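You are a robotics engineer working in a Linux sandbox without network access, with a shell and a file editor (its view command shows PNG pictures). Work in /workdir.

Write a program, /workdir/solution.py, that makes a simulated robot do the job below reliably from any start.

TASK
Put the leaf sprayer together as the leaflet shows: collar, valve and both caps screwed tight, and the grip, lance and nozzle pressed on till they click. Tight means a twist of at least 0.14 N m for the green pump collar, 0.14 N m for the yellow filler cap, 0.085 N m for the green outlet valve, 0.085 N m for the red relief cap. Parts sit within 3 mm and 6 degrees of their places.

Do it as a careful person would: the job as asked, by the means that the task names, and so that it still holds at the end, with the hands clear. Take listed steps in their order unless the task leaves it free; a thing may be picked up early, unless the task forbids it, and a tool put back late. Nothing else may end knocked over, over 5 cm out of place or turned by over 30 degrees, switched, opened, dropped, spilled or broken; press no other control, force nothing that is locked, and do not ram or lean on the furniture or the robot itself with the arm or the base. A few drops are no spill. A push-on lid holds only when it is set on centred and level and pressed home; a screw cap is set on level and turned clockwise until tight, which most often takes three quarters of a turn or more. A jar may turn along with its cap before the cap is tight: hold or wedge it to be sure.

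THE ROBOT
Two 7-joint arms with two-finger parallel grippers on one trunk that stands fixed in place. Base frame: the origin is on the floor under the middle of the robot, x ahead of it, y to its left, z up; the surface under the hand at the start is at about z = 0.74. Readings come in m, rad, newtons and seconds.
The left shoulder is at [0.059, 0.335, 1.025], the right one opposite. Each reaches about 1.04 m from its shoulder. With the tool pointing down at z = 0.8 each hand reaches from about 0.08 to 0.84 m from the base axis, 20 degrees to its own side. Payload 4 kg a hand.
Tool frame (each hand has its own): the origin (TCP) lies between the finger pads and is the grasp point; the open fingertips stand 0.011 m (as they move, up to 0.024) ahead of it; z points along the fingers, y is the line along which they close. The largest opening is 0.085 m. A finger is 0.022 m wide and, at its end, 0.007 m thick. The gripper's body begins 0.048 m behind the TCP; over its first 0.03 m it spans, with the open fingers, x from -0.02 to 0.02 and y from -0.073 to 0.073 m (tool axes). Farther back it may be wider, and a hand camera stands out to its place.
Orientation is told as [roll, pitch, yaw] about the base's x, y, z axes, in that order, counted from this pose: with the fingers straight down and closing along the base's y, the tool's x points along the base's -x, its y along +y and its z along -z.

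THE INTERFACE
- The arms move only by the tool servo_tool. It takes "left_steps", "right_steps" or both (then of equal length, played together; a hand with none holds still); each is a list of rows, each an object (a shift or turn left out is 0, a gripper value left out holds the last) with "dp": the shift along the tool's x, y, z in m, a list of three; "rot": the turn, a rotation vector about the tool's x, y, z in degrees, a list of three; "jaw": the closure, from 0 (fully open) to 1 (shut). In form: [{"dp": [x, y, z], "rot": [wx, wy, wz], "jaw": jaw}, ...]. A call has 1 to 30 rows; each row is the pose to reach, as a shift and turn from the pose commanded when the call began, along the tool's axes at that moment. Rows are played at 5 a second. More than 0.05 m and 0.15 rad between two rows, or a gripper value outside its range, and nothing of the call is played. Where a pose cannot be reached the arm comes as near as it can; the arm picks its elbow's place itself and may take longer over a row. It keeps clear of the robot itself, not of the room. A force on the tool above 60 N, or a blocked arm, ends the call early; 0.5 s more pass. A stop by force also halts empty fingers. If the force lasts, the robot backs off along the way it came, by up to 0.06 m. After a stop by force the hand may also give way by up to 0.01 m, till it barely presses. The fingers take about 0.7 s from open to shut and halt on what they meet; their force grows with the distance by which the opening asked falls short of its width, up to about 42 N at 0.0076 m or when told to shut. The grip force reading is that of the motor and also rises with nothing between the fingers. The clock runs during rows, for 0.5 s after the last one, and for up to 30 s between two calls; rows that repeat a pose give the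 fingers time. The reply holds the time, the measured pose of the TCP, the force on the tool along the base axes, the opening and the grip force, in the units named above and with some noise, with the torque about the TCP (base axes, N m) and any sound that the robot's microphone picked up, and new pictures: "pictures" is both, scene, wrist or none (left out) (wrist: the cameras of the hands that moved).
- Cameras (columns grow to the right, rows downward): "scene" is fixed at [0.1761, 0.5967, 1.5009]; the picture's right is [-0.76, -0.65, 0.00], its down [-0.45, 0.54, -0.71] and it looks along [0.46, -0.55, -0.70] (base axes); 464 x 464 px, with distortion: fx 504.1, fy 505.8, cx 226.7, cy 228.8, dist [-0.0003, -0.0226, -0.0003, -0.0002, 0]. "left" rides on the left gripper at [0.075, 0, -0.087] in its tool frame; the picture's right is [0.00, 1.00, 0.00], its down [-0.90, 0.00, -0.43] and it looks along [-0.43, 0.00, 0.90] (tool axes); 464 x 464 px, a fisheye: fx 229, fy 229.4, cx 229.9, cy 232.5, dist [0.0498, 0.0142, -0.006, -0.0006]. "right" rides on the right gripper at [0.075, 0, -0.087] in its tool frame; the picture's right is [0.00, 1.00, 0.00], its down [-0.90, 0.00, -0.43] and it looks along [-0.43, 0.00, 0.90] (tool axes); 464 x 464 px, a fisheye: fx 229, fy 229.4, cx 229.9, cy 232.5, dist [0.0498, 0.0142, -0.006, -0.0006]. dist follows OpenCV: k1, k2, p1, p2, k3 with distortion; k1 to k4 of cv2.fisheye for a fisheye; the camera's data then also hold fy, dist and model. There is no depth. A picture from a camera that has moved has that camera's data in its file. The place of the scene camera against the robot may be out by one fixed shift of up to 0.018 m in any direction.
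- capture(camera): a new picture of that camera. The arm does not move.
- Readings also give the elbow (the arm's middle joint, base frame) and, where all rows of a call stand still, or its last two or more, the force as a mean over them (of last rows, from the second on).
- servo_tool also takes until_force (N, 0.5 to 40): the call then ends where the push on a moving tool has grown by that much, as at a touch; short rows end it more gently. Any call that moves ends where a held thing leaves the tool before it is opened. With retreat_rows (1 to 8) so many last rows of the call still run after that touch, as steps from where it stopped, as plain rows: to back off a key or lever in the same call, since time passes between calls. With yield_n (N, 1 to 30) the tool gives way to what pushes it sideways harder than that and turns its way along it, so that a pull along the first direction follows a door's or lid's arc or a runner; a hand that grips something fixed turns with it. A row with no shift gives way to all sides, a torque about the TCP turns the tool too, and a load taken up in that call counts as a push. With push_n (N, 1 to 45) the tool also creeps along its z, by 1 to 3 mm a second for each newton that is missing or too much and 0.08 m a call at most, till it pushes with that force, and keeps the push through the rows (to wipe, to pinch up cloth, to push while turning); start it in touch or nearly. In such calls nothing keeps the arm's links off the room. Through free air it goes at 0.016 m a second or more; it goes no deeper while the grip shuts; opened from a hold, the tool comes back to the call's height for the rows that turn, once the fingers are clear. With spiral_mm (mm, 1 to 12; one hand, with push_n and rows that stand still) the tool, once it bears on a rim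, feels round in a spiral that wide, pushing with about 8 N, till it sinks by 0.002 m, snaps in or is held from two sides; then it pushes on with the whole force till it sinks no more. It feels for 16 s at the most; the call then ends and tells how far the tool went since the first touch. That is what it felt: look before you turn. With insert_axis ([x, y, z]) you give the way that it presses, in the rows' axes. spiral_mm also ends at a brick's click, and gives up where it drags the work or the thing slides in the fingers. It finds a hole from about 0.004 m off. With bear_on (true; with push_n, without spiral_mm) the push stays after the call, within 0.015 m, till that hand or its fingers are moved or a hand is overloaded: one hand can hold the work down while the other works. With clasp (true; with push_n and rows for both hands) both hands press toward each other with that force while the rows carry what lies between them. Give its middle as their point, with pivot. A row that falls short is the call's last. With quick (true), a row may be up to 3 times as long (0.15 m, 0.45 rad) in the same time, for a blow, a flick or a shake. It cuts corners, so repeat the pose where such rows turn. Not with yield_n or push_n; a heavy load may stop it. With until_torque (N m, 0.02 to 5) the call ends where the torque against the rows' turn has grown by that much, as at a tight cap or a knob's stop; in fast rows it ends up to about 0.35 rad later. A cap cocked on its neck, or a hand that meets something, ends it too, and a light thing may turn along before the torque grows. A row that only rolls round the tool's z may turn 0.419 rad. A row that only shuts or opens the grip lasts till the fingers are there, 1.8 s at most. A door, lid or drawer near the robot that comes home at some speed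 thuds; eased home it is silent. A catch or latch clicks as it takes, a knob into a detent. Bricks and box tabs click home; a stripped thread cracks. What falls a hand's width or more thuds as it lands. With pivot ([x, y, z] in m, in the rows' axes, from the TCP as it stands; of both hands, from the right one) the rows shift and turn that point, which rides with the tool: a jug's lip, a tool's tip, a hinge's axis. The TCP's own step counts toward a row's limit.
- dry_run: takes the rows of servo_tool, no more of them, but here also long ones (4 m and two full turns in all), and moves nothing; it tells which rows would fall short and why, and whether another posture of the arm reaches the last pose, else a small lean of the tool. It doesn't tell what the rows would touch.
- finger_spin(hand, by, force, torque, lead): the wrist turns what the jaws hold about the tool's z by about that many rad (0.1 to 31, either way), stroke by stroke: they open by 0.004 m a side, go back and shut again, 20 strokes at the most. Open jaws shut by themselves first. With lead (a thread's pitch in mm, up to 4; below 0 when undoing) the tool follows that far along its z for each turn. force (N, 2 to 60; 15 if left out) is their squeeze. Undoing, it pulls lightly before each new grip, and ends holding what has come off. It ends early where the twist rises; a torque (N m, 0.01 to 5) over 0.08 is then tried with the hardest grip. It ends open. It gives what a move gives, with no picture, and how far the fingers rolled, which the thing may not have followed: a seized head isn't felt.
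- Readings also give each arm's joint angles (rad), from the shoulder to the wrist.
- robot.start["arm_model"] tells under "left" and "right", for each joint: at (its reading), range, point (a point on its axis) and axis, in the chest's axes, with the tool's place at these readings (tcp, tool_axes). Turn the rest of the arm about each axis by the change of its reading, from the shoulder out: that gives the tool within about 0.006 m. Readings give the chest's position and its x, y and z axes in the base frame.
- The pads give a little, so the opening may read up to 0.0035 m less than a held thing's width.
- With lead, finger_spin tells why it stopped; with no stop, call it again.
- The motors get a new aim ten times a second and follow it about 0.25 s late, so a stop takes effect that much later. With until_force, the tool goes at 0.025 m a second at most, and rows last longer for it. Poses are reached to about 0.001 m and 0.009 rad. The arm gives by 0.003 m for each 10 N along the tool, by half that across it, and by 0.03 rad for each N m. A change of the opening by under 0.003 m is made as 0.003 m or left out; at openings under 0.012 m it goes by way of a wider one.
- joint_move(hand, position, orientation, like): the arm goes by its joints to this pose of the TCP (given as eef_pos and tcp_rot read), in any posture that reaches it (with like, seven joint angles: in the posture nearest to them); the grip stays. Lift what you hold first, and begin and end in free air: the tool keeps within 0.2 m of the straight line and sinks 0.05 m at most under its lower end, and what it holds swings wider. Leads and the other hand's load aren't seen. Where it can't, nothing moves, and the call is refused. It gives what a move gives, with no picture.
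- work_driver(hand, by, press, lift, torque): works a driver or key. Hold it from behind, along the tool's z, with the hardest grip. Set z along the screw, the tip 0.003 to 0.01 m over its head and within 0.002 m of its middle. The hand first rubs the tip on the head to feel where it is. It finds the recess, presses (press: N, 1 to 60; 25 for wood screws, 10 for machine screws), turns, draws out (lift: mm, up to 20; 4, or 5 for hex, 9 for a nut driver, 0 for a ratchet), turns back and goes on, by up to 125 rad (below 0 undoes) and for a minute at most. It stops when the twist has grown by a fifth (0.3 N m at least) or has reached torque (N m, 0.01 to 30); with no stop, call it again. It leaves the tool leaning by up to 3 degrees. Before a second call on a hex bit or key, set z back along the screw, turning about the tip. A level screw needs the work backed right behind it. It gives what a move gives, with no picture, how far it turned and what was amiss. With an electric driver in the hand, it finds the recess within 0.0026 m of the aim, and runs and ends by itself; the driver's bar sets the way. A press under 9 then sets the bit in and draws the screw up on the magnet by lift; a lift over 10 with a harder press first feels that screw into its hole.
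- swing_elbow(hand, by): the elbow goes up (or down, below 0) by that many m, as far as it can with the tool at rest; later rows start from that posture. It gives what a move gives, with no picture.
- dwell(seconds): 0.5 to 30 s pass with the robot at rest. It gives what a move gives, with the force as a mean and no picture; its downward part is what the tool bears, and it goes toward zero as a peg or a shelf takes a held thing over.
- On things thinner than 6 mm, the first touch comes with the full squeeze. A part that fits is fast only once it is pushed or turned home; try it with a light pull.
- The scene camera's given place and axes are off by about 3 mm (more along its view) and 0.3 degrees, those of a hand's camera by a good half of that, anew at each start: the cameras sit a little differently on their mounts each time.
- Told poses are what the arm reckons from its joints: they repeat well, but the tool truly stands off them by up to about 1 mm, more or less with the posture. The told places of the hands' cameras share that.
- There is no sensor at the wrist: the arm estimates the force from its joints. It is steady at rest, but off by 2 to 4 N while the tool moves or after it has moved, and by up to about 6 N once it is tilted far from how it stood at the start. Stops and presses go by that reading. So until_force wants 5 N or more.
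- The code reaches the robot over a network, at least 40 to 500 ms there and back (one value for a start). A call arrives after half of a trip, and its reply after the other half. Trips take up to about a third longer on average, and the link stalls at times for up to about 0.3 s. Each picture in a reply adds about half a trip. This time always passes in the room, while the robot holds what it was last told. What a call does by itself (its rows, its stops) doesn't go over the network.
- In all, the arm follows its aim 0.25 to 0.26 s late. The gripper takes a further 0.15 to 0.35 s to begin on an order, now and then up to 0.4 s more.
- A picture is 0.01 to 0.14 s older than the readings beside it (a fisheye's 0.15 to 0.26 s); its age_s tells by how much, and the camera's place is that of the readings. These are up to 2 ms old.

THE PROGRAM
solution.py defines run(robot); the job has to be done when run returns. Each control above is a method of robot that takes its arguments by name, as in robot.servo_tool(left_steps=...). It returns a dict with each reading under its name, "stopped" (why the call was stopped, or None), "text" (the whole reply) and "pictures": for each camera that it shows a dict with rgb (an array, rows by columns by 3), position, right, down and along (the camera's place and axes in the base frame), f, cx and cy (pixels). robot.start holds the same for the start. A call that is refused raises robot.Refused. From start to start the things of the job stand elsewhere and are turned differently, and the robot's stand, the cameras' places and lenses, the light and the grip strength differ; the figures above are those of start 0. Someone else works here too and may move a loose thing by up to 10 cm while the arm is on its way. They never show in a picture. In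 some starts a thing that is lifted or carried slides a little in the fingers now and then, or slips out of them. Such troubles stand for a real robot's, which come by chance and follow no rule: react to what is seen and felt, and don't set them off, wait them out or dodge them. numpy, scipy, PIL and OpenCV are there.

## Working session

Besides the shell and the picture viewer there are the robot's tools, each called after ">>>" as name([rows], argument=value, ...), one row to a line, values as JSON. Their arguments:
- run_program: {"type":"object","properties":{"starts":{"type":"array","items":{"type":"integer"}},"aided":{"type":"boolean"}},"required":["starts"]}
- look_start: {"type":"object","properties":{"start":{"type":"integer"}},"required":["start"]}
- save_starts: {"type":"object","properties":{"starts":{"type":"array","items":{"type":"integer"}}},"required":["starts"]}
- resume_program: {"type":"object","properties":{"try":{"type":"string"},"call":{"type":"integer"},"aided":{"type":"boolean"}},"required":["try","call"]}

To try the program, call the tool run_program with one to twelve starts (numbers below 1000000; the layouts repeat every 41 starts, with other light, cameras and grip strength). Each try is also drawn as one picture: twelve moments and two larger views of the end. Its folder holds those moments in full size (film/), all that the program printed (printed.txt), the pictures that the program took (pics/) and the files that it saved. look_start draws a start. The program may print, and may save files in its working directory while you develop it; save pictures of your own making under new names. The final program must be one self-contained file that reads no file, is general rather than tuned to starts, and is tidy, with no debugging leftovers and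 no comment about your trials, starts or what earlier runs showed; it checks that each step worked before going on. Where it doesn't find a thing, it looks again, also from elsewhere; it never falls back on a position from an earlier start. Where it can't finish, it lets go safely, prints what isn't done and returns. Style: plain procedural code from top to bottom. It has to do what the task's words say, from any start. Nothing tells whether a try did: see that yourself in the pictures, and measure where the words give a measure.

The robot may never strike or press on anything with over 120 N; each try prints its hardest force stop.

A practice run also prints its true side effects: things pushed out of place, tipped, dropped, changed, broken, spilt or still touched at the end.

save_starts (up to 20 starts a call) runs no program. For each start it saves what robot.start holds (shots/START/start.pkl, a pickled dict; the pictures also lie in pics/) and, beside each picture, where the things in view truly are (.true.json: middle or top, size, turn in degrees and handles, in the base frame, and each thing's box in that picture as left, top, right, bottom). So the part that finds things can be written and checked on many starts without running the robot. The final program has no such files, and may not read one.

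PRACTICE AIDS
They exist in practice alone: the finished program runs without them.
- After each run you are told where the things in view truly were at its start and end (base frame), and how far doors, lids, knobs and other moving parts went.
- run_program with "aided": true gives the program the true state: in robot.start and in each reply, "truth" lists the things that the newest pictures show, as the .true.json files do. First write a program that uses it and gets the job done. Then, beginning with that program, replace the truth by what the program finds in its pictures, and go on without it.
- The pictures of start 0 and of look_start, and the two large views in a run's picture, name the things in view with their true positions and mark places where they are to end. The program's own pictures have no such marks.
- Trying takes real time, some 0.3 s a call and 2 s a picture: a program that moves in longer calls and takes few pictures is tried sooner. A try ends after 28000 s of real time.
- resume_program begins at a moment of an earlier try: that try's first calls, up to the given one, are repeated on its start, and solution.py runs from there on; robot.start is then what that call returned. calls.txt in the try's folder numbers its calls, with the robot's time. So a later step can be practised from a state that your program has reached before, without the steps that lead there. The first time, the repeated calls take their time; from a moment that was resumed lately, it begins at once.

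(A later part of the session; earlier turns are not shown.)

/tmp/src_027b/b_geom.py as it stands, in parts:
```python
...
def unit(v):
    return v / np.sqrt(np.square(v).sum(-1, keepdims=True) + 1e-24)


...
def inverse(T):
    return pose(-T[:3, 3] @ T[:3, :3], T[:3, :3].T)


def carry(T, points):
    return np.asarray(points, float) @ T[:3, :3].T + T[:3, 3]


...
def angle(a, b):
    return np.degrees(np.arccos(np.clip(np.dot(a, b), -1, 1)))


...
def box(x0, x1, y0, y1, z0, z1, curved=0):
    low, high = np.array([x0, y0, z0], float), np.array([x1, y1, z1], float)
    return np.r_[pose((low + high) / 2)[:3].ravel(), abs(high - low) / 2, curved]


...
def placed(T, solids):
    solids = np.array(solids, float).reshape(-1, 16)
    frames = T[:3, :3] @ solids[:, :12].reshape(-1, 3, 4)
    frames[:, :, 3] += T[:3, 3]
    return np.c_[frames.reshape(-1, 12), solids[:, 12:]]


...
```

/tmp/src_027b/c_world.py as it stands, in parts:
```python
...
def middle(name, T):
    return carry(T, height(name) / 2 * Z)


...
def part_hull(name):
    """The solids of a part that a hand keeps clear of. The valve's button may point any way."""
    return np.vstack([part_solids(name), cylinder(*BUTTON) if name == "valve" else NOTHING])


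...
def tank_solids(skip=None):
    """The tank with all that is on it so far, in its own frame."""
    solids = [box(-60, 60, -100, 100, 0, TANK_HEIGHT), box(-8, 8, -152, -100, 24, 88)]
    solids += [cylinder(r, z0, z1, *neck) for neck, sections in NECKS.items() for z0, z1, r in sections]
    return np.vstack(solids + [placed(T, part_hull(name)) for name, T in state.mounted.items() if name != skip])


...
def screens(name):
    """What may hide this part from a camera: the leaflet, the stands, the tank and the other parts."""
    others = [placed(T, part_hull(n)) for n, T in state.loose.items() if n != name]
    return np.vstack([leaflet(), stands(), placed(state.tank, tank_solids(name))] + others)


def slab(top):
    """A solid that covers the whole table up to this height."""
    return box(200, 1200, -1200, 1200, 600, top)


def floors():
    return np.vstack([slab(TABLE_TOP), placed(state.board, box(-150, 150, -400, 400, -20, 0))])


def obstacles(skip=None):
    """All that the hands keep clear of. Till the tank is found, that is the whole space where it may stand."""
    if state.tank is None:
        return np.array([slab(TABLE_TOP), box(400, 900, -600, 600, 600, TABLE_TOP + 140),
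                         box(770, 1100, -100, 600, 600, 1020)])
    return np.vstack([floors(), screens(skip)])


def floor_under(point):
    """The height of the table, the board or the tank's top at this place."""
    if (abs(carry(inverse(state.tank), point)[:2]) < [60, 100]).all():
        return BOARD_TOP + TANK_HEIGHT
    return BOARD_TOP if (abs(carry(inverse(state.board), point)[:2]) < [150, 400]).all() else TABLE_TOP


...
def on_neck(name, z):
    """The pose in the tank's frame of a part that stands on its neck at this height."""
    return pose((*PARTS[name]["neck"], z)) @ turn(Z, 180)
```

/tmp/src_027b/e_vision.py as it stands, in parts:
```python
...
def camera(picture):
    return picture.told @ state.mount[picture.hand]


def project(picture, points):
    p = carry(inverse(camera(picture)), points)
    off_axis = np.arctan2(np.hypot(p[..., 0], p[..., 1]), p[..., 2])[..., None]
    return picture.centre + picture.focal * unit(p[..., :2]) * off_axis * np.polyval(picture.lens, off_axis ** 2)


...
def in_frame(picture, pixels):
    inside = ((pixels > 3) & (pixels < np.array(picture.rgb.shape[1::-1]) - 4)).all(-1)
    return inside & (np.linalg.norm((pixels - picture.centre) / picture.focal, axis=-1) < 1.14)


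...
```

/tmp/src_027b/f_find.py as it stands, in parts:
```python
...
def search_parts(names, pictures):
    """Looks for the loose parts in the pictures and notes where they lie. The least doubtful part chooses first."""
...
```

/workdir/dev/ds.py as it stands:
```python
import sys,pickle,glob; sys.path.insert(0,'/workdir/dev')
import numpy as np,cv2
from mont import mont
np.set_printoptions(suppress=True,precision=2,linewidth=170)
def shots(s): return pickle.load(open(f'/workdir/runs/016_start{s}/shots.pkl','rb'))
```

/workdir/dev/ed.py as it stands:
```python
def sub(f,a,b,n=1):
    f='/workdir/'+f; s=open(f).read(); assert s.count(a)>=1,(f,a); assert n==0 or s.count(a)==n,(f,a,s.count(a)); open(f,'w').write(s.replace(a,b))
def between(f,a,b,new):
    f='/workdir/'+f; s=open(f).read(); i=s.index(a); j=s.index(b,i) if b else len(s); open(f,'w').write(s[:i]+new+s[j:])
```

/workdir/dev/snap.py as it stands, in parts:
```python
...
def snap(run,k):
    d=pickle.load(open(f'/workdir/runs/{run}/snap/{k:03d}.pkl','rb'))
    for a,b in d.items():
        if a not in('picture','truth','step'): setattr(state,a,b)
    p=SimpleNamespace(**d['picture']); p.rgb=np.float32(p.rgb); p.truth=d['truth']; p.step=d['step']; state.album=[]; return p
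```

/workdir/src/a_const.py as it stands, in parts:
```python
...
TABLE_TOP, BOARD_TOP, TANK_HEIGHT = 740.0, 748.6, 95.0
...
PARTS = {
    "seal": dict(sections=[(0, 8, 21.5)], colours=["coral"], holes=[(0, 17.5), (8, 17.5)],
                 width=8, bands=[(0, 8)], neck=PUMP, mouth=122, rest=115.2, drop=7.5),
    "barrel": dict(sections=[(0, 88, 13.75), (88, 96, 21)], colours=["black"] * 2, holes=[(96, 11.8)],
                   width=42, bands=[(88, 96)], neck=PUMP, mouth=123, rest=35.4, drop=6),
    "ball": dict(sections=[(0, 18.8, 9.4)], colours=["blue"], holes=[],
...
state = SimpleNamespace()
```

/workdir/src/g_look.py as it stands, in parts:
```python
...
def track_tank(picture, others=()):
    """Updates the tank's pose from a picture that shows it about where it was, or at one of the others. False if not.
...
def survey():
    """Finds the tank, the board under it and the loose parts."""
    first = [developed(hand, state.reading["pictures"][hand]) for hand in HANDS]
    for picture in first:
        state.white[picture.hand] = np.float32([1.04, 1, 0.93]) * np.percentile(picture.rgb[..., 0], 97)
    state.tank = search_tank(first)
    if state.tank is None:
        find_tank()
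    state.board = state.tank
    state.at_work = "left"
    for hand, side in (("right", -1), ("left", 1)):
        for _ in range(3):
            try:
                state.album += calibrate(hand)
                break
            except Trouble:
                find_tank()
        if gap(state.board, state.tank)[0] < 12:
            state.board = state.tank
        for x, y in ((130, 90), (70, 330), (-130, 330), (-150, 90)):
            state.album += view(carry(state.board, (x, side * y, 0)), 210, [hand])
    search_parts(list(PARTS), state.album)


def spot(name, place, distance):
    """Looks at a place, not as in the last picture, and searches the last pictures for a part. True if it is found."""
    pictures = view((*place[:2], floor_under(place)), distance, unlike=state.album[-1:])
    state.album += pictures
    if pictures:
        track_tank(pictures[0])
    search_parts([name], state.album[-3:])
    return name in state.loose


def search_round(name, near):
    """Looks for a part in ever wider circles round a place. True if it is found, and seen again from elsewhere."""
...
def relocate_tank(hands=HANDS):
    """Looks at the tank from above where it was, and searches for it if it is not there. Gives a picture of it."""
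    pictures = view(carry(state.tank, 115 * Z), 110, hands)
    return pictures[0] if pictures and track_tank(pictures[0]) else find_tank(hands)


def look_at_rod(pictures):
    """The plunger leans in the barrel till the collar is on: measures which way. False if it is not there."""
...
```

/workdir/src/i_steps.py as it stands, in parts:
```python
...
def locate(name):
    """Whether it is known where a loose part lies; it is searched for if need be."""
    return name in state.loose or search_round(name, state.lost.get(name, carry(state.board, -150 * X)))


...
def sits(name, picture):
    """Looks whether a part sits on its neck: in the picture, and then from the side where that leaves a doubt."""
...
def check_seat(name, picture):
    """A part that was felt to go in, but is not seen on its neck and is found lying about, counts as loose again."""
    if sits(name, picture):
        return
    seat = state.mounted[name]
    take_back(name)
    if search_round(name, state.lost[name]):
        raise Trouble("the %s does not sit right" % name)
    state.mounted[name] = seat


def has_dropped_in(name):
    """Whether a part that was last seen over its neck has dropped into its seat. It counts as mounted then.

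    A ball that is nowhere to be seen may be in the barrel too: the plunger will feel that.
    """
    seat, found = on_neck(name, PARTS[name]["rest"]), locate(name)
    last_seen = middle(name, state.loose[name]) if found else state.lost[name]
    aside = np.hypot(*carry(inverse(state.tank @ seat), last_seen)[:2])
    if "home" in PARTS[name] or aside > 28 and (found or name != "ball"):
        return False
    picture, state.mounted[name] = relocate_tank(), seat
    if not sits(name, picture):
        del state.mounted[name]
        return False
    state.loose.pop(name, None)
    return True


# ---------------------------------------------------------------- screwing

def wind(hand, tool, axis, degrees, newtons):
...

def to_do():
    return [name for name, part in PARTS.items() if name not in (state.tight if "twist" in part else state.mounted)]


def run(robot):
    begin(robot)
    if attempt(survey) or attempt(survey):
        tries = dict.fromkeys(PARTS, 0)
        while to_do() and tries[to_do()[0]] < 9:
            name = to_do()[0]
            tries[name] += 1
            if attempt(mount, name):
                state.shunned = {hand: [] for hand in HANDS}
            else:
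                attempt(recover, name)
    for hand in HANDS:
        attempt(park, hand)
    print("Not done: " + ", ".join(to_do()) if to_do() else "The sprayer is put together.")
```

```bash
cd /workdir; cat src/f_find.py
```

```text
# ---------------------------------------------------------------- finding things in pictures

def assembly():
    return {"tank": np.eye(4), **state.mounted}


def balance_white(pictures):
    """Takes the brighter part of the tank's top for white."""
    top = carry(state.tank, [(x, y, TANK_HEIGHT) for x in (-46, -38, 38, 46) for y in (-88, -75, -30, 30, 75, 88)])
    seen = []
    for picture in pictures:
        pixels = project(picture, top)
        keep = in_frame(picture, pixels) & ~hidden(picture.hands, camera(picture)[:3, 3], top, 3)
        seen.append(shades(picture, pixels[None])[0, keep])
    seen = np.vstack(seen)
    if len(seen) > 8:
        state.white[pictures[0].hand] *= np.median(seen[seen.min(1) >= np.percentile(seen.min(1), 60)], axis=0)


def search_tank(pictures):
    """Looks for the tank's white oblong in a view from above that is made of the pictures. Gives its pose or None."""
    grid = np.stack(np.meshgrid(np.arange(330, 950, 6), np.arange(-480, 480, 6), BOARD_TOP + TANK_HEIGHT), -1)[:, :, 0]
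    votes, views = np.zeros((2, *grid.shape[:2]), np.float32)
    for picture in pictures:
        pixels = project(picture, grid)
        covered = hidden(picture.hands, camera(picture)[:3, 3], grid.reshape(-1, 3), 2).reshape(votes.shape)
        valid = in_frame(picture, pixels) & ~covered
        votes += valid * (2 * likeness("white", shades(picture, pixels)) - 1)
        views += valid
    peaks, patch = [], np.stack(np.meshgrid(*[np.arange(-150, 151, 6)] * 2, 0), -1)[:, :, 0]
    for yaw in range(0, 180, 6):
        beyond = (abs(patch @ turn(Z, yaw)[:3, :3]) - [60, 100, 99]).max(-1)
        match = cv2.filter2D(votes / np.maximum(views, 1), -1, np.float32((beyond < 0) * 1.6 - (beyond < 24) * 0.6))
        at = np.unravel_index(match.argmax(), match.shape)
        peaks.append((match[at], pose(grid[at] - TANK_HEIGHT * Z) @ turn(Z, yaw)))
    starts = [T @ turn(Z, flip) for _, T in sorted(peaks, key=lambda g: -g[0])[:2] for flip in (0, 180)]
    found = [fit(assembly(), T, pictures, NOTHING, [15, 15, 0.5, 0.1, 0.1, 8], None, (14, 10, 6, 4, 2)) for T in starts]
    scores = [support(assembly(), T, pictures, NOTHING) for T in found]
    return found[np.argmax(scores)] if max(scores) > 0.45 else None


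@functools.lru_cache(None)
def resting_ways(name, leaning=False):
    """The ways in which a part can rest on a flat top, or also lean: its tilt, and the height of its middle."""
    z, r = np.array([(s[k], s[2 - 3 * k]) for s in PARTS[name]["sections"] for k in (0, 1)]).T
    tilts = np.radians(np.arange(181))[:, None]
    above = (r * np.sin(tilts) - (z - np.average(z, weights=r ** 2)) * np.cos(tilts)).max(1)
    low = [0] if name in ("ball", "seal") else list(np.flatnonzero(above == ndimage.minimum_filter1d(above, 9)))
    low += [25, 45, 65, 90, 115, 135, 155] if leaning and name != "ball" else []
    return [(int(t), (r * np.sin(tilts[t]) - (z - height(name) / 2) * np.cos(tilts[t])).max()) for t in low]


def at_rest(name, way, place, yaw, spin=0):
    """The pose of a part that rests in this way with its middle above the place."""
    return pose(place + way[1] * Z) @ turn(Z, yaw) @ turn(Y, way[0]) @ turn(Z, spin) @ pose(-height(name) / 2 * Z)


def resting_poses(name, place, leaning):
    for way in resting_ways(name, leaning):
        lying, sided = 0 < way[0] < 180, name == "nozzle"
        for yaw in range(0, 360, 30) if lying or sided else [0]:
            for spin in (79, -79) if lying and sided else [0]:
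                yield at_rest(name, way, place, yaw, spin)


def patches(name, picture, blockers):
    """The patches in the picture that could be the part: their distances, the floor under them, their directions."""
    coloured = [(s, colour) for s, colour in zip(PARTS[name]["sections"], PARTS[name]["colours"]) if colour]
    sizes = sum(2 * (s[1] - s[0]) * s[2] for s, _ in coloured), np.pi * max(s[2] for s, _ in coloured) ** 2
    mask = np.uint8(likeness(coloured[0][1], picture.rgb / state.white[picture.hand]) > 0.5)
    eye, blockers = camera(picture)[:3, 3], np.vstack([picture.hands, blockers])
    if coloured[0][1] == "white":
        white_things = np.vstack([leaflet(), placed(state.tank, tank_solids()[:2])])
        mask[mask > 0] = ~hidden(white_things, eye, eye + 900 * sight(picture, np.argwhere(mask)[:, ::-1]), 2)
    _, _, stats, centres = cv2.connectedComponentsWithStats(cv2.morphologyEx(mask, cv2.MORPH_CLOSE, np.ones((3, 3))))
    for area, centre in zip(stats[1:, 4] / picture.focal.prod(), centres[1:]):
        way = sight(picture, centre) if area > 3e-4 and in_frame(picture, centre) else Z
        for level in (TABLE_TOP, BOARD_TOP, BOARD_TOP + TANK_HEIGHT) if way[2] < -0.3 else ():
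            far = (level + 14 - eye[2]) / way[2]
            place = eye + far * way
            if (250 < place[0] < 1000 and abs(place[1]) < 750 and 0.2 * min(sizes) < area * far ** 2 < 2 * sum(sizes)
                    and level in floors_near(place) and not hidden(blockers, eye, (place - 25 * way)[None])[0]):
                yield far, place - 14 * Z, way


def guesses(name, picture, place, way, leaning):
    """Resting poses that put the coloured portion of the part on the line of sight."""
    pieces = [(carry(frame, (s[0] + s[1]) / 2 * Z), (s[1] - s[0]) * s[2])
              for frame, s, colour in turned_pieces(name) if colour != "plain"]
    centre = sum(p * area for p, area in pieces) / sum(area for _, area in pieces)
    eye = camera(picture)[:3, 3]
    for T in resting_poses(name, place, leaning):
        for c in carry(T, [centre, (height(name) - 4) * Z][:1 + (T[2, 2] > 0.99 and height(name) > 50)]):
            yield shifted(T, eye + way * (c[2] - eye[2]) / way[2] - c)


def flipped(name, T):
    return T @ pose(height(name) * Z) @ turn(X, 180)


def end_for_end(name, T, pictures):
    """Whether a cap lies the other way round than T has it: its open end is dark in the middle, its top is not."""
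    bore, radius, vote = PARTS[name]["holes"][0][1], PARTS[name]["sections"][0][2], 0
    for picture in pictures:
        eye = camera(picture)[:3, 3]
        for z, side in ((0, -1), (height(name), 1)):
            rings = [circle(T, z, r, "")[0] for r in (0.6 * bore, (bore + radius) / 2)]
            toward = eye - carry(T, z * Z)
            facing = side * T[:3, 2] @ unit(toward)
            covered = hidden(np.vstack([picture.hands, screens(name)]), eye, rings[1]).mean()
            if facing > 0.25 and covered < 0.2 and in_frame(picture, project(picture, rings[1])).all():
                inner, outer = (np.median(shades(picture, project(picture, ring)[None]).max(2)) for ring in rings)
                vote += side * np.clip(0.77 - inner / (outer + 1e-3), -0.25, 0.25) * facing / (toward @ toward)
    return vote > 0


def fit_resting(name, T, pictures, reaches=(9, 6, 3, 2, 1.5)):
    """Fits a part that rests on a flat top, beginning with the resting pose that is nearest to T."""
    centre, yaw, swivel = middle(name, T), heading(T[:3, 2]), 0.1 if name == "ball" else 10
    way = min(resting_ways(name), key=lambda w: abs(w[0] - angle(T[:3, 2], Z)))
    place = np.r_[centre[:2], min(floors_near(centre, 5), key=lambda z: abs(z + way[1] - centre[2]))]
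    T = at_rest(name, way, place, yaw, heading(at_rest(name, way, place, yaw)[:3, :3].T @ T[:3, 0]))
    slack = [5, 5, 0.1, swivel if 0 < way[0] < 180 else 0.1, 0.1, swivel]
    return fit({name: np.eye(4)}, T, pictures, screens(name), slack, pose(middle(name, T)) @ turn(Z, yaw), reaches)


def plausibility(name, T, pictures):
    """Up to 1; less for a part that would be sunk in something, mostly hidden, or tall and standing on its head."""
    solids = np.vstack([floors(), leaflet(), placed(state.tank, tank_solids()[:1]), stands(name, -3)])
    blockers = screens(name)
    sunk, on_its_head = clearance(solids, carry(T, part_skin(name))) < -4.5, height(name) > 80 and T[2, 2] < -0.9
    shown = max(share_shown({name: np.eye(4)}, T, picture, blockers) for picture in pictures)
    return (1 - 0.4 * sunk) * (1 - 0.2 * on_its_head) * min(0.5 + shown, 1)


def measure(name, T, pictures):
    """Fits a loose part freely and as resting on a flat top, a lying one also end for end. Gives score and pose."""
    things, blockers, swivel = {name: np.eye(4)}, screens(name), 0.1 if name == "ball" else 10
    slack = [8, 8, 2, swivel, swivel, 2 * swivel]
    free = fit(things, T, pictures, blockers, slack, pose(middle(name, T)))
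    if name == "nozzle":
        turned = [fit(things, free @ turn(Z, by), pictures, blockers, slack, pose(middle(name, T)))
                  for by in range(40, 360, 40)]
        free = max([free] + turned, key=lambda U: support(things, U, pictures, blockers))
    length = 10 + height(name) / 2 * np.hypot(*free[:2, 2]) + PARTS[name]["sections"][0][2]
    propped = len(set(floors_near(middle(name, free), length))) > 1 or (
        clearance(blockers, carry(free, part_skin(name))) < 3 and free[2, 2] < 0.97)
    fits = [(0.94 if propped else 0.8, free), (1, fit_resting(name, free, pictures, (5, 3, 2, 1.5))),
            (1, fit_resting(name, T, pictures))]
    if name not in ("ball", "seal") and abs(free[2, 2]) < 0.5:
        fits.append((0.92, fit_resting(name, flipped(name, free), pictures)))
    scores = np.array([[support(things, U, pictures, blockers, in_colour) for in_colour in (True, False)]
                       for _, U in fits])
    scores *= [[weight * plausibility(name, U, pictures)] for weight, U in fits]
    best = scores.sum(1).argmax()
    T = fits[best][1]
    if name == "seal" and T[2, 2] < 0 or name == "red cap" and end_for_end(name, T, pictures):
        T = flipped(name, T)
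    return scores[best][0], T


def best_views(name, T, pictures, count=4):
    blockers = screens(name)
    return sorted(pictures, key=lambda p: -share_shown({name: np.eye(4)}, T, p, blockers)
                  / np.linalg.norm(camera(p)[:3, 3] - T[:3, 3]))[:count]


def candidates(name, pictures, leaning):
    """Scores and poses for all that might be the part in the pictures. With leaning, odd poses are tried too."""
    blockers, groups = screens(name), []
    spots = [(*patch, picture) for picture in pictures for patch in patches(name, picture, blockers)]
    for _, place, way, picture in sorted(spots, key=lambda s: s[0]):
        group = next((g for g in groups if np.linalg.norm(g[0][1] - place) < 22), None)
        if group is None:
            groups.append([(picture, place, way)])
        else:
            group.append((picture, place, way))
    likely = [[state.board @ pose((*STANDS[name][:2], 0))]] if name in STANDS else []
    if name == "nozzle" and "filter" in state.mounted:
        likely.append([state.tank @ on_neck(name, PARTS[name]["rest"])])
    for group in groups:
        likely.append([])
        for picture, place, way in group[:2]:
            rough = [(overlap(name, T, picture, blockers), T) for T in guesses(name, picture, place, way, leaning)]
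            best = sorted(rough, key=lambda r: r[0])[-4 - 6 * leaning:]
            likely[-1] += [T for score, T in best + rough[:1] if score > 0.15]
    ranked = []
    for poses in filter(None, likely):
        views = best_views(name, poses[0], pictures, 3)
        rough = [(np.mean([overlap(name, T, p, blockers) for p in views]), T) for T in poses]
        ranked.append(sorted(rough, key=lambda r: -r[0]))
    for group in sorted(ranked, key=lambda g: -g[0][0])[:5]:
        tried = []
        for score, T in group:
            alike = any(gap(T, U)[1] < 20 and gap(T, U)[0] < 6 for U in tried)
            if score > 0.1 and not alike and (len(tried) < 3 + 3 * leaning or T[2, 2] > 0.99):
                tried.append(T)
                yield measure(name, T, best_views(name, T, pictures))


def doubt(name, T):
    """Each time that a part could not be taken at a place counts against its being there."""
    return 0.12 * sum(np.linalg.norm(place - middle(name, T)) < 15 for place in state.misses[name])


def clashes(name, T):
    """Whether another loose part lies where this one would."""
    taken = np.vstack([NOTHING] + [placed(P, part_solids(n)) for n, P in state.loose.items()])
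    return clearance(taken, carry(T, part_skin(name))) < -3 or clearance(taken, middle(name, T)[None]) < 2


def search_parts(names, pictures):
    """Looks for the loose parts in the pictures and notes where they lie. The least doubtful part chooses first."""
    found, leaning = {}, len(names) == 1 and len(pictures) > 1
    for name in names:
        options = [(score - doubt(name, T), T) for score, T in candidates(name, pictures, leaning)]
        found[name] = sorted(options, key=lambda c: -c[0])
    while True:
        for name, options in found.items():
            options[:] = [(score, T) for score, T in options
                          if score > 0.42 and name not in state.loose and not clashes(name, T)]
        leads = {name: options[0][0] - max([0.3] + [score for score, T in options if gap(T, options[0][1])[0] > 120])
                 for name, options in found.items() if options}
        if not leads:
            return
        name = max(leads, key=leads.get)
        state.loose[name] = found[name][0][1]
```

```bash
cd /workdir; n=$(grep -n "was stopped on its way" runs/029_start81/log.txt | head -1 | cut -d: -f1); sed -n "$((n-14)),$((n+12))p" runs/029_start81/log.txt | cut -c1-330; head -c 1500 runs/029_start81/stops.txt | head -5 | cut -c1-400; grep -c . runs/029_start81/stops.txt
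```

```text
 104.8  look_at_seat True [-0.2 -0.1 -0.7] tilt 0.8 sup 0.87 TRUE seat [  0.   -0.5 115.4] tilt 0 relyaw -4 cpu 0.0
 104.8 === MOUNT barrel call 41
 104.8 has_dropped_in False  cpu 0.0
 104.8 plan_move left slant 8 lean 8 w 42+16 cpu 0.4
 104.8 DEV DEEP barrel
 104.8 > take barrel
 110.3  #42 servo l 16  p [112.7 352.4 154.1] sl 8 yaw -101.3 F [ 0.  -1.5  0.2] Tz 0.17 w 57.6 q [1.  0.4 1.3 0.4]  
 110.3  picture 20
 110.3  look_closely True sup 0.71 err [-0.1  0.1 -0.4] tilt 0/0 cpu 0.3
 114.0  #44 servo l 11 {'until_force': 7} p [118.5 350.2 105.4] sl 8 yaw -101.4 F [-0.4 -0.1  0. ] Tz 0.24 w 57.6 q [1.1 0.3 1.3 0.4]  
 116.1  #45 servo l 1  p [118.3 350.7 105.9] sl 8 yaw -101.4 F [-0.7  0.  -0.9] Tz 0.18 w 41.6 q [1.1 0.3 1.3 0.4]  
 117.7  #46 servo l 4  p [118.6 351.4 140.7] sl 8 yaw -101.4 F [ 0.5 -0.7  0.5] Tz 0.11 w 41.6 q [1.1 0.3 1.3 0.4]  
 117.7 > insert left barrel
 119.6  #47 servo l 14  p [102.3 351.1 232. ] sl 8 yaw -101.4 F [ 1.2 -0.8  0.6] Tz 0.08 w 0.0 q [1.  0.3 1.5 0.3]  STOP stopped in row 4 (left hand): the held thing left the tool; the commanded pose is now the measured one
 119.6  TROUBLE in travel the left hand was stopped on its way
 119.6  TROUBLE in bring the left hand was stopped on its way
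 119.6  TROUBLE in insert the left hand was stopped on its way
 119.6 > recover barrel
 119.6  > put_away left
 120.7   #48 servo l 1  p [102.3 350.8 232.3] sl 8 yaw -101.4 F [ 0.9 -0.6  0.6] Tz 0.06 w 0.0 q [1.  0.3 1.5 0.3]  
 121.9   #49 servo l 1  p [102.3 350.9 232.3] sl 8 yaw -101.4 F [ 0.9 -0.6  0.6] Tz 0.06 w 7.9 q [1.  0.3 1.5 0.3]  
 123.5   #50 servo l 4  p [ 96.3 352.9 276.2] sl 8 yaw -101.4 F [ 0.5 -0.4  0.2] Tz 0.12 w 7.9 q [1.  0.3 1.7 0.3]  
 123.5  > relocate_tank
 127.0   #51 servo l 13  p [-23.1  28.  220.5] sl 12 yaw -169.4 F [ 0.5 -0.9  0. ] Tz 0.12 w 7.9 q [0.7 0.1 1.1 1. ]  
 127.0   picture 21
 127.0   track_tank True sup 0.93 at [659.8   0.1 748.5] -0.1 err [-0.2 -0.4 -0.1] -0.1 cpu 0.1
 127.0  > check_seat seal
#38 time: 101.8
left_eef_pos: [0.6446, 0.0666, 0.8947]
left_tcp_rot: [-0.005, 0.0, 1.051]
left_wrist_force: [0.8, -0.4, 0.7]
left_ft_torque: [0.13, 0.03, 0.1]
252
```

```bash
cd /workdir; n=$(grep -n "DEV OVER dip" runs/029_start81/log.txt | cut -d: -f1); sed -n "$((n)),$((n+330))p" runs/029_start81/log.txt | grep -v -E "servo|joint|swing|picture|track_tank" | cut -c1-200 | head -70
```

```text
 874.4  DEV OVER dip tube 107.25534979932502
 874.4  TROUBLE in insert the dip tube has slipped
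 874.4 > recover dip tube
 874.4  > put_away right
 878.8  > relocate_tank
 880.6 === MOUNT dip tube call 417
 880.6 > search_round dip tube
 882.8  search_parts missing ['dip tube'] cpu 0.1
 888.8  search_parts missing ['dip tube'] cpu 1.2
 895.2  search_parts missing ['dip tube'] cpu 3.3
 895.2  > park right
 907.1  search_parts missing ['dip tube'] cpu 2.2
 913.8  search_parts missing ['dip tube'] cpu 2.0
 918.8  search_parts missing ['dip tube'] cpu 1.7
 925.2  search_parts missing [] cpu 2.5
 931.7  search_parts missing ['dip tube'] cpu 1.7
 938.1  search_parts missing ['dip tube'] cpu 1.0
 942.0  search_parts missing [] cpu 2.4
 942.0  search_parts missing [] cpu 2.1
 942.0 has_dropped_in False  cpu 24.9
 942.0 plan_move right slant 8 lean 8 w 19+16 cpu 2.8
 942.0 > take dip tube
 942.0  > park left
 960.2  look_closely False sup 0.06 err [ 35.6  -9.4 -15.4] tilt 0/0 cpu 0.1
 960.2  TROUBLE in take the dip tube is not where it was
 960.2 > recover dip tube
 960.2  > relocate_tank
 962.5 === MOUNT dip tube call 443
 962.5 > search_round dip tube
 964.6  search_parts missing ['dip tube'] cpu 0.0
 969.2  search_parts missing ['dip tube'] cpu 0.4
 975.3  search_parts missing ['dip tube'] cpu 0.2
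 975.3  > park right
 984.4  search_parts missing ['dip tube'] cpu 0.4
 989.2  search_parts missing ['dip tube'] cpu 0.5
 992.6  search_parts missing ['dip tube'] cpu 2.1
 999.3  search_parts missing [] cpu 2.6
1006.0  search_parts missing ['dip tube'] cpu 2.0
1012.3  search_parts missing ['dip tube'] cpu 1.1
1020.0  search_parts missing ['dip tube'] cpu 1.3
1024.1  search_parts missing ['dip tube'] cpu 1.5
1028.5  search_parts missing [] cpu 3.7
1038.4  search_parts missing [] cpu 2.8
1038.4 has_dropped_in False  cpu 23.7
1038.4 plan_move left slant 16 lean 16 w 19+16 cpu 1.7
1038.4 > take dip tube
1046.6  look_closely False sup 0.08 err [ 36.7  -9.2 -15.4] tilt 0/0 cpu 0.1
1046.6  TROUBLE in take the dip tube is not where it was
1046.6 > recover dip tube
1046.6  > relocate_tank
1049.4 === MOUNT dip tube call 475
1049.4 > search_round dip tube
1053.0  search_parts missing ['dip tube'] cpu 0.2
1053.0  > park left
1064.0  search_parts missing ['dip tube'] cpu 1.4
1067.8  search_parts missing [] cpu 2.2
1067.8  search_parts missing [] cpu 2.1
1067.8 has_dropped_in False  cpu 8.0
1067.8 plan_move None cpu 0.2
1067.8 plan_move None cpu 0.2
1067.8 plan_move None cpu 0.5
1067.8 plan_move None cpu 0.2
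1067.8 plan_move None cpu 0.2
1067.8 plan_move None cpu 0.5
1067.8 plan_move None cpu 0.1
1067.8 > recover dip tube
1067.8  > relocate_tank
1081.2 === MOUNT dip tube call 484
1081.2 > search_round dip tube
1084.8  search_parts missing ['dip tube'] cpu 0.2
```

```bash
cd /workdir; cat dev/snap.py; cat dev/ed.py; ls runs | sed 's/_start.*//' | sort | uniq -c | tail -12; ls runs/029_start72/snap | head -3
```

```text
exec(open('/workdir/dev/vt.py').read())
def snap(run,k):
    d=pickle.load(open(f'/workdir/runs/{run}/snap/{k:03d}.pkl','rb'))
    for a,b in d.items():
        if a not in('picture','truth','step'): setattr(state,a,b)
    p=SimpleNamespace(**d['picture']); p.rgb=np.float32(p.rgb); p.truth=d['truth']; p.step=d['step']; state.album=[]; return p
def sub(f,a,b,n=1):
    f='/workdir/'+f; s=open(f).read(); assert s.count(a)>=1,(f,a); assert n==0 or s.count(a)==n,(f,a,s.count(a)); open(f,'w').write(s.replace(a,b))
def between(f,a,b,new):
    f='/workdir/'+f; s=open(f).read(); i=s.index(a); j=s.index(b,i) if b else len(s); open(f,'w').write(s[:i]+new+s[j:])
     12 018
     12 019
     12 020
     10 021
     10 022
     10 023
      2 024
     10 025
     10 026
     12 027
      1 028
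      8 029
001.pkl
002.pkl
003.pkl
```

```bash
cd /workdir; export OMP_NUM_THREADS=1 OPENBLAS_NUM_THREADS=1; cat dev/vt.py | head -20; cat > /tmp/rodfp.py <<'E'
exec(open('/workdir/dev/snap.py').read())
import glob,os,sys
_s=support
last=[0]
def support(*a,**k):
    last[0]=_s(*a,**k); return last[0]
res=[]
for r in sorted(glob.glob('/workdir/runs/02[3569]_*')):
    run=os.path.basename(r); ps=[]
    for k in range(17,45):
        if not os.path.exists(f'{r}/snap/{k:03d}.pkl'): break
        p=snap(run,k)
        if p.step not in('barrel','ball') or 'barrel' not in state.mounted or state.held: continue
        eye=camera(p)[:3,3]; top=carry(state.tank,(0,58,159))
        if np.linalg.norm(eye-top)>230 or not in_frame(p,project(p,top)): continue
        ok=look_at_rod([p]); sc=support({'plunger':np.eye(4)},state.tank@state.mounted['plunger'],[p],placed(state.tank,tank_solids('plunger')))
        ps.append(p); s2=None
        if len(ps)>1:
            look_at_rod(ps[-2:]); s2=support({'plunger':np.eye(4)},state.tank@state.mounted['plunger'],ps[-2:],placed(state.tank,tank_solids('plunger')))
        print(run,k,'slope %.0f'%angle(unit(eye-top),Z),ok,'%.2f'%sc,s2 and '%.2f'%s2,flush=True)
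E
timeout 500 python /tmp/rodfp.py 2>&1 | tail -90 | awk '{printf "%s | ", $0; if(NR%3==0)print ""}'; grep -h look_at_rod runs/02[569]_*/log.txt | awk '{print $5}' | sort -n | head -8
```

```text
exec(open('/workdir/dev/ds.py').read())
import time
for f in sorted(glob.glob('/workdir/src/[a-z]_*.py')): exec(compile(open(f).read(),f,'exec'))
TRUE={'seal':'pump seal','barrel':'pump barrel','ball':'valve ball','plunger':'pump plunger','collar':'green pump collar','grip':'black pump grip','poppet':'relief poppet','strainer':'filler strainer','red cap':'red relief cap','yellow cap':'yellow filler cap','dip tube':'dip tube','valve':'green outlet valve','lance':'brass lance','filter':'nozzle filter','nozzle':'orange nozzle'}
def reset():
    state.mount={h:np.eye(4) for h in HANDS}; state.white={h:np.float32([215,210,198]) for h in HANDS}
    state.shunned={h:[] for h in HANDS}; state.misses={n:[] for n in PARTS}; state.loose={}; state.mounted={}; state.held={}; state.tank=state.board=None
def load_set(s):
    reset(); S=shots(s); P=[]
    for sh in S:
        state.reading=sh['reading']; p=developed(sh['hand'],sh['pic']); p.tag=sh['tag']; p.truth={t['name']:t for t in sh['truth']}; P.append(p)
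    return P
def true_tank(P):
    t=[p.truth['sprayer tank'] for p in P if 'sprayer tank' in p.truth][0]
    return pose(np.array([*t['centre'][:2],0])*1000+[0,25.5,BOARD_TOP])
NONE=np.zeros((0,16))
def draw(p,things,T,blockers=NONE,half=None,size=300,centre=None,dots=True):
    _,px,n,k,_=in_view(things,T,p,blockers)
    allp=project(p,carry(T,[[0,0,15]])) if not len(px) else px
    c=(allp.min(0)+allp.max(0))/2 if centre is None else centre; half=half or max(14,np.ptp(allp,axis=0).max()/2+10); s=size/(2*half)
023_start35 22 slope 14 True 0.38 None | 023_start35 25 slope 21 False 0.32 0.33 | 023_start38 22 slope 32 False 0.29 None | 
023_start38 25 slope 28 False 0.30 0.22 | 023_start42 22 slope 32 True 0.37 None | 023_start42 25 slope 30 True 0.40 0.33 | 
023_start43 23 slope 32 False 0.31 None | 023_start43 26 slope 29 False 0.32 0.33 | 023_start46 22 slope 27 True 0.36 None | 
023_start46 25 slope 34 True 0.35 0.32 | 023_start47 22 slope 33 True 0.34 None | 023_start47 25 slope 30 False 0.29 0.32 | 
023_start49 28 slope 32 False 0.31 None | 023_start49 31 slope 29 True 0.34 0.32 | 023_start50 23 slope 91 True 0.52 None | 
023_start50 26 slope 30 True 0.35 0.44 | 023_start53 22 slope 23 False 0.32 None | 023_start53 25 slope 20 True 0.36 0.35 | 
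023_start54 22 slope 13 True 0.39 None | 023_start54 26 slope 30 True 0.36 0.35 | 025_start44 22 slope 42 True 0.53 None | 
025_start44 25 slope 29 True 0.35 0.36 | 025_start45 22 slope 33 True 0.37 None | 025_start45 25 slope 30 True 0.39 0.36 | 
025_start46 22 slope 28 True 0.39 None | 025_start46 25 slope 34 True 0.36 0.31 | 025_start47 22 slope 33 True 0.37 None | 
025_start47 25 slope 30 True 0.36 0.31 | 025_start48 22 slope 13 True 0.40 None | 025_start48 25 slope 21 True 0.35 0.37 | 
025_start51 22 slope 21 True 0.39 None | 025_start51 25 slope 29 True 0.40 0.37 | 025_start52 22 slope 32 True 0.38 None | 
025_start52 25 slope 34 True 0.38 0.31 | 025_start54 22 slope 13 True 0.40 None | 025_start54 25 slope 30 True 0.40 0.39 | 
025_start64 22 slope 41 True 0.34 None | 025_start64 25 slope 29 True 0.37 0.36 | 025_start67 22 slope 22 False 0.31 None | 
025_start67 25 slope 30 True 0.39 0.32 | 026_start55 22 slope 37 True 0.35 None | 026_start55 25 slope 30 True 0.38 0.30 | 
026_start62 22 slope 13 True 0.39 None | 026_start62 25 slope 25 True 0.34 0.31 | 026_start70 22 slope 48 True 0.35 None | 
026_start70 25 slope 20 False 0.32 0.27 | 026_start71 22 slope 27 False 0.31 None | 026_start71 25 slope 34 True 0.37 0.30 | 
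026_start74 22 slope 50 True 0.38 None | 026_start74 25 slope 29 True 0.36 0.37 | 026_start75 23 slope 59 True 0.41 None | 
026_start75 26 slope 30 True 0.35 0.36 | 026_start76 22 slope 12 True 0.40 None | 026_start76 25 slope 20 True 0.39 0.39 | 
026_start79 23 slope 31 True 0.34 None | 026_start79 26 slope 29 False 0.32 0.29 | 026_start80 22 slope 21 True 0.34 None | 
026_start80 25 slope 19 True 0.41 0.33 | 026_start84 23 slope 33 True 0.38 None | 026_start84 26 slope 30 True 0.40 0.33 | 
029_start101 26 slope 34 True 0.36 None | 029_start101 28 slope 34 True 0.38 0.32 | 029_start101 31 slope 29 True 0.39 0.33 | 
029_start104 42 slope 29 True 0.36 None | 029_start77 28 slope 27 False 0.33 None | 029_start77 31 slope 34 True 0.34 0.32 | 
029_start81 26 slope 22 False 0.31 None | 029_start81 29 slope 29 True 0.34 0.30 | 029_start82 23 slope 24 False 0.31 None | 
029_start82 26 slope 30 True 0.39 0.30 | 0.34
0.34
0.34
0.37
0.38
0.38
0.38
0.39
```

```bash
cd /workdir; cp -r src /tmp/src_029; cat > /tmp/e.py <<'E'
exec(open('/workdir/dev/ed.py').read())
between('src/i_steps.py','def has_dropped_in(name):','# ---------------------------------------------------------------- screwing','''def has_dropped_in(name):
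    """Whether a part that was last seen over its neck has dropped into its seat. It counts as mounted then.

    Too little shows of the ball and the plunger there, so these are first searched for elsewhere.
    """
    if name in ("ball", "plunger"):
        locate(name)
    seat = on_neck(name, PARTS[name]["rest"])
    last_seen = middle(name, state.loose[name]) if name in state.loose else state.lost[name]
    if "home" in PARTS[name] or np.hypot(*carry(inverse(state.tank @ seat), last_seen)[:2]) > 28:
        return False
    picture, state.mounted[name] = relocate_tank(), seat
    if not sits(name, picture):
        del state.mounted[name]
        return False
    state.loose.pop(name, None)
    return True


''')
sub('src/i_steps.py','search_round(name, state.lost.get(name, carry(state.board, -150 * X)))','search_round(name, state.lost[name])')
sub('src/i_steps.py','''def to_do():
    return [name for name, part in PARTS.items() if name not in (state.tight if "twist" in part else state.mounted)]


''','')
sub('src/g_look.py','''    search_parts(list(PARTS), state.album)
''','''    state.lost = dict.fromkeys(PARTS, carry(state.board, -150 * X))
    search_parts(list(PARTS), state.album)
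''')
sub('src/g_look.py','''    state.album += pictures
    if pictures:
        track_tank(pictures[0])
    search_parts([name], state.album[-3:])
''','''    if pictures:
        state.album += pictures
        track_tank(pictures[0])
        search_parts([name], state.album[-3:])
''')
between('src/c_world.py','def obstacles(skip=None):','def floor_under','''def to_do():
    return [name for name, part in PARTS.items() if name not in (state.tight if "twist" in part else state.mounted)]


def obstacles(skip=None):
    """All that the hands keep clear of. Till the tank is found, that is the whole space where it may stand.

    While the next part is missing, its seat belongs to that too: it may have dropped in and stand out of the neck.
    """
    if state.tank is None:
        return np.array([slab(TABLE_TOP), box(400, 900, -600, 600, 600, TABLE_TOP + 140),
                         box(770, 1100, -100, 600, 600, 1020)])
    missing = [name for name in to_do()[:1] if not (name in state.loose or name in state.mounted or state.held)]
    seats = [placed(state.tank @ on_neck(name, PARTS[name]["rest"]), part_hull(name)) for name in missing]
    return np.vstack([floors(), screens(skip)] + seats)


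''')
E
python /tmp/e.py; cat src/h_plan.py; grep -n "state.tight\|state.lost" dev/*.py | head
```

```text
# ---------------------------------------------------------------- choosing grasps

def band_grasps(name, z0, z1, width, lean, depth):
    """The shallowest grasps at this lean that touch half, three quarters and all of a band, with their prices."""
    full, across = min(z1 - z0 - 1, 16), depth * np.sin(np.radians(lean))
    axis, wanted = np.arange(z0 + 0.25, z1, 0.5)[:, None] * Z, [max(share * full, 4.5) for share in (0.5, 0.75, 1)]
    solids = part_hull(name)[:-len(SPOUT) if name == "nozzle" else None]
    levels = np.arange(z0 - 8, z1 + 8) if abs(lean) > 90 or z1 < height(name) / 1.9 else np.arange(z1 + 8, z0 - 8, -1)
    for level in levels:
        G = pose((-across, 17.55 * (name == "seal"), level)) @ turn(Y, lean) @ DOWNWARD @ pose(-tip(width) * Z)
        x, _, z = carry(inverse(G), axis).T
        contact = 0.5 * ((abs(x) < 10) & (z < tip(width) - 0.5) & (z > tip(width) - 36)).sum()
        if wanted and contact >= wanted[0]:
            wanted = [length for length in wanted if length > contact]
            if all(clearance(solids, carry(G, hand_shape(width + 1)[1]) + by * Z, 1) > -0.1 for by in (-1, 1)):
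                price = 5 * max(1 - contact / full, 0) + abs(lean) / 16 + (depth == 1)
                yield SimpleNamespace(price=price, lean=lean, pose=G, width=width)


@functools.lru_cache(None)
def grasps(name):
    """The ways to hold a part, cheapest first: the tool's lean, its pose in the part's frame, and its opening.

    The seal is pinched by its wall, all else across its axis.
    """
    found = []
    for lean in [0] + [sign * a for a in (4, 8, 16, 24, 34, 45, 56, 68, 80, 90, 120, 135, 150) for sign in (1, -1)]:
        for depth in (1, 4, 7, 11) if abs(lean) > 30 else (4,):
            for band in PARTS[name]["bands"]:
                found += band_grasps(name, *band, PARTS[name]["width"], lean, depth)
    return sorted([g for g in found if name != "seal" or abs(g.lean) < 30], key=lambda g: g.price)


@functools.lru_cache(None)
def odd_grasps(name):
    """Ways to hold a part that serve only to get it out of a tight spot: by any of its sections, or end to end."""
    found, length = [], round(height(name))
    if name in ("seal", "ball"):
        return found
    for z0, z1, radius in (s for s in PARTS[name]["sections"] if len(s) == 3):
        for z in np.arange(z0, z1 - 7, 20):
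            for lean in (0, 24, -24, 56, -56, 90, -90, 120, -120):
                found += list(band_grasps(name, z, min(z + 20, z1), round(2 * radius), lean, 3))[-1:]
    if length < 65:
        G = pose(length / 2 * Z) @ turn(X, 90) @ DOWNWARD @ pose((4 - tip(length)) * Z)
        found.append(SimpleNamespace(price=7, lean=90, pose=G, width=length))
    return sorted(found, key=lambda g: g.price)


def backed(T, by):
    return T @ pose(-by * Z)


def slant(tool):
    return angle(tool[:3, 2], -Z)


def crowding(T, width, extra, solids, own=NOTHING, bold=False):
    """A price for how near the hand comes to things as it opens by extra at T and backs away; None if it touches."""
    shut, wide = (hand_shape(width + by, 0 if bold else 4)[1] for by in (1, extra))
    floor, things = solids[:2], solids[2:]
    room = 8
    for U, points in ((T, shut), (T, wide), (backed(T, 18), wide), (backed(T, 40), wide)):
        seen = carry(U, points)
        if clearance(floor, seen, 2) < 0.7 or clearance(own, seen, 2) < (-0.2 if points is shut else 1.5):
            return None
        room = min(room, clearance(things, seen, 8))
        if room < (0 if bold else 1.2):
            return None
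    return (8 - room) / (2 if bold else 5)


def spins(T, G):
    """The grasp G turned round the axis of a part at T: turns and tool poses, without those from below."""
    lying = abs(T[2, 2]) < 0.8
    for spin in heading(-T[2, :3]) * lying + np.arange(0, 360, 15):
        tool = T @ turn(Z, spin) @ G
        if tool[2, 2] < 0.1:
            yield spin, tool


def placings(hand, G, width, targets):
    """The tool poses within reach that bring a part, held in the grasp G, to one of the targets."""
    found = [SimpleNamespace(target=t, spin=spin, tool=tool, width=width, q=posture(hand, tool), checked=False)
             for t in targets for spin, tool in ([(0, t.pose @ G)] if t.fixed else spins(t.pose, G))]
    return [place for place in found if place.q is not None]


def room_to_place(hand, place, solids):
    """The price of the crowding where a part is set down; None if the hand cannot do it."""
    tool, rise = place.tool, place.target.rise
    if reachable(hand, [tool, backed(tool, 45), shifted(tool, rise * Z)]) is None:
        return None
    for up in np.arange(10, rise, 15):
        if clearance(solids, carry(shifted(tool, up * Z), hand_shape(place.width)[1]), 3) < 2:
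            return None
    return crowding(tool, place.width, 7, solids)


def best_placing(hand, places, q, solids, limit=np.inf):
    """The price and the placing that is cheapest from the posture q; no placing if none is under the limit."""
    best = None
    for price, place in sorted(((effort(hand, p.q, q) + p.target.price, p) for p in places), key=lambda p: p[0]):
        if price >= limit:
            break
        if not place.checked:
            place.checked, place.crowding = True, room_to_place(hand, place, solids)
        if place.crowding is not None and price + place.crowding < limit:
            limit, best = price + place.crowding, place
    return limit, best


def plan_move(name, choices, targets, bold):
    """The best hand, grasp and opening with which to take a loose part to one of the targets, or None.

    A target tells the part's lowest pose, the height that it is lowered from, a price, and whether its turn is fixed.
    A bold plan does without the room that is otherwise kept in reserve.
    """
    P, solids, best, limit = state.loose[name], obstacles(name), None, np.inf
    own, sided = placed(P, part_hull(name)), name == "nozzle"
    for grasp in choices:
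        if grasp.price + 0.5 >= limit:
            continue
        tools = [(spin, tool) for spin, tool in spins(P, grasp.pose) if slant(tool) < 66]
        for hand in HANDS:
            base = grasp.price + 0.8 * (state.at_work == other(hand))
            picks = [(spin, tool, posture(hand, tool, beyond=0.8 * bold)) for spin, tool in tools]
            picks = [(base + effort(hand, q) + slant(tool) / 25, spin, tool, q)
                     for spin, tool, q in picks if q is not None]
            places, taken = None, 0
            for price, spin, tool, q in sorted(picks, key=lambda p: p[0]):
                if taken == (8 if sided else 2) or price >= limit:
                    break
                if reachable(hand, [tool, backed(tool, 45), shifted(tool, 35 * Z)], 0.8 * bold) is None:
                    continue
                G = turn(Z, spin) @ grasp.pose
                if sided or places is None:
                    places = placings(hand, G, grasp.width, targets)
                for extra in (16, 9) if places else ():
                    tight = crowding(tool, grasp.width, extra, solids, own, bold)
                    if tight is not None:
                        taken, price = taken + 1, price + tight + (extra < 16)
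                        rest, place = best_placing(hand, places, q, solids, limit - price)
                        if place:
                            limit = price + rest
                            best = SimpleNamespace(hand=hand, grasp=G, width=grasp.width, extra=extra, targets=targets)
                        break
    return best


def plan_place(hand, targets):
    """The best placing for what the hand holds, or None."""
    name, H = state.held[hand]
    return best_placing(hand, placings(hand, inverse(H), state.width, targets), joints(hand), obstacles(name))[1]


def neck_targets(name, leeway=0):
    """Targets on a part's neck. One that only drops into its seat may be let go higher by the leeway."""
    part = PARTS[name]
    low = (part["rest"] if "twist" in part else part.get("home", part["rest"])) + part["drop"]
    return [SimpleNamespace(pose=state.tank @ on_neck(name, low + up), rise=part["mouth"] + HOVER - low - up, price=up,
                            fixed=name == "nozzle", final=True)
            for up in range(0, 1 if "home" in part else leeway + 1, 3)]


def free_places(count):
    """Clear spots on the table or the board, in front of the tank where both arms reach."""
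    things = obstacles()[2:]
    places = [np.array([x, y, floor_under((x, y, 0))]) for x in range(400, 620, 20) for y in range(-300, 301, 25)]
    places = [p for p in places if len(set(floors_near(p, 50))) == 1 and p[2] <= BOARD_TOP]
    room = np.minimum(distances(things, np.array(places) + 10 * Z).min(0), 110)
    merits = room - [np.hypot(p[0] - 480, p[1]) / 8 for p in places]
    chosen = []
    for k in np.argsort(-merits):
        if len(chosen) < count and all(np.linalg.norm(places[k] - p) > 90 for p in chosen):
            chosen.append(places[k])
    return chosen


def stopovers(name, lying, lift=0):
    """Targets at which a part can be set down, or let go higher by lift, to be taken up again in a better grasp."""
    radius = max(s[2] for s in PARTS[name]["sections"])
    if lying:
        poses = [(at_rest(name, (90, radius + up), place, yaw), up / 3)
                 for place in free_places(2) for yaw in (130, 180, 230) for up in (1, 9)]
    else:
        poses = [(pose(place + Z), 0) for place in free_places(3)]
    return [SimpleNamespace(pose=shifted(T, lift * Z), rise=2 * HOVER, price=price, fixed=False, final=False)
            for T, price in poses]


def plan_fetch(name):
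    """A plan that takes a loose part to its neck, or else to a stopover; None if there is none."""
    upright, lying = stopovers(name, False), stopovers(name, True)
    tries = [(grasps, targets, bold) for bold in (False, True) for targets in (neck_targets(name), upright, lying)]
    for choices, targets, bold in tries + [(odd_grasps, lying + upright, True)]:
        plan = plan_move(name, choices(name), targets, bold)
        if plan:
            return plan
    return None


def pushing_tools(hand, point, way, own):
    """Poses of the shut hand, upright ones first, with its fingertips just behind a part and as low as the point."""
    points = hand_shape(0, 1)[1]
    for lean, swing_by, yaw in itertools.product((0, 22, 44), (0, 50, -50), range(0, 360, 45)):
        hinge = turn(Z, swing_by)[:3, :3] @ np.cross(outward(hand, point), Z)
        T = pose(point) @ turn(hinge, lean) @ turn(Z, heading(way) + yaw) @ DOWNWARD @ pose(-tip(0) * Z)
        T = shifted(T, (point[2] - carry(T, points)[:, 2].min()) * Z)
        if (lean or not swing_by) and posture(hand, shifted(T, -20 * way), beyond=0.8) is not None:
            starts = (shifted(T, -back * way) for back in range(12, 90, 3))
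            yield from itertools.islice((U for U in starts if clearance(own, carry(U, points), 2) > 1.5), 1)


def plan_push(name):
    """The hand, and its first and last pose, to push a part to where it lies freer and nearer; or None."""
    P, solids, points = state.loose[name], obstacles(name), hand_shape(0, 1)[1]
    body, own, centre = carry(P, part_skin(name)), placed(P, part_hull(name)), middle(name, P)
    room = min(clearance(solids, body + 2 * Z), 1.5) - 1
    ways = [turn(Z, a)[:3, 0] for a in range(0, 360, 15)]
    ways = [way for way in ways if all(clearance(solids, body + 2 * Z + far * way) > room for far in (8, 20, 35, PUSH))]
    merits = [clearance(solids[2:], body + PUSH * way, 60) - np.hypot(*(centre + PUSH * way - 500 * X)[:2]) / 3
              for way in ways]
    for way in (ways[k] for k in np.argsort(merits)[::-1]):
        for share, up, hand in itertools.product((0.5, 0.15, 0.85), (2.5, 11), HANDS):
            point = np.r_[carry(P, share * height(name) * Z)[:2], body[:, 2].min() + up]
            for start in pushing_tools(hand, point, way, own) if point[2] < body[:, 2].max() - 4 else ():
                end = shifted(start, (PUSH + 3) * way)
                tools = [backed(start, 45), backed(start, 20), start, *line(start, end, 12), backed(end, 45)]
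                if (reachable(hand, tools, 0.8) is not None and clearance(own, carry(backed(start, 20), points), 2) > 1
                        and all(clearance(solids, carry(T, points), 2) > 1.2 for T in tools)):
                    return SimpleNamespace(hand=hand, start=start, end=end)
    return None


def plan_stroke(name):
    """The best hand and grasp to turn a cap, the turn at which to begin, and how far the hand can go clockwise."""
    P, solids, best = state.tank @ on_neck(name, PARTS[name]["home"]), obstacles(name), None
    for grasp in grasps(name):
        base = grasp.price + abs(grasp.lean) / 16
        if abs(grasp.lean) > 30 or best and base + 1 >= best.price:
            continue
        tools = [P @ turn(Z, yaw) @ grasp.pose for yaw in range(0, 360, 10)]
        postures = {hand: [reachable(hand, [tool, backed(tool, 40)]) for tool in tools] for hand in HANDS}
        clear = [any(postures[hand][k] is not None for hand in HANDS)
                 and all(clearance(solids, carry(tool, hand_shape(grasp.width + extra)[1]), 4) > 3 for extra in (0, 9))
                 for k, tool in enumerate(tools)]
        for hand in HANDS:
            arc = []
            for k in range(72, -1, -1):
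                q = postures[hand][k % 36]
                usable = q is not None and abs(q[5]) > 0.4 and clear[k % 36] and k > 0
                if arc and not (usable and abs(q - arc[-1][1]).max() < 0.4):
                    span = 10 * (arc[0][0] - arc[-1][0])
                    price = base + 300 / (span + 1) + 0.8 * (state.at_work == other(hand))
                    if span >= 30 and (not best or price < best.price):
                        best = SimpleNamespace(price=price, hand=hand, grasp=grasp.pose, yaw=10 * arc[0][0], span=span)
                    arc = []
                if usable:
                    arc.append((k, q))
    return best
dev/mc.py:31:def screw(n): state.tight.add(n); state.mounted[n][2,3]=PARTS[n]['home']
dev/mc.py:49:            state.loose.pop(n,None); state.mounted[n]=on_neck(n,PARTS[n].get('home',PARTS[n]['rest'])); state.tight.add(n); F.notes.append('GAVEUP '+n)
```

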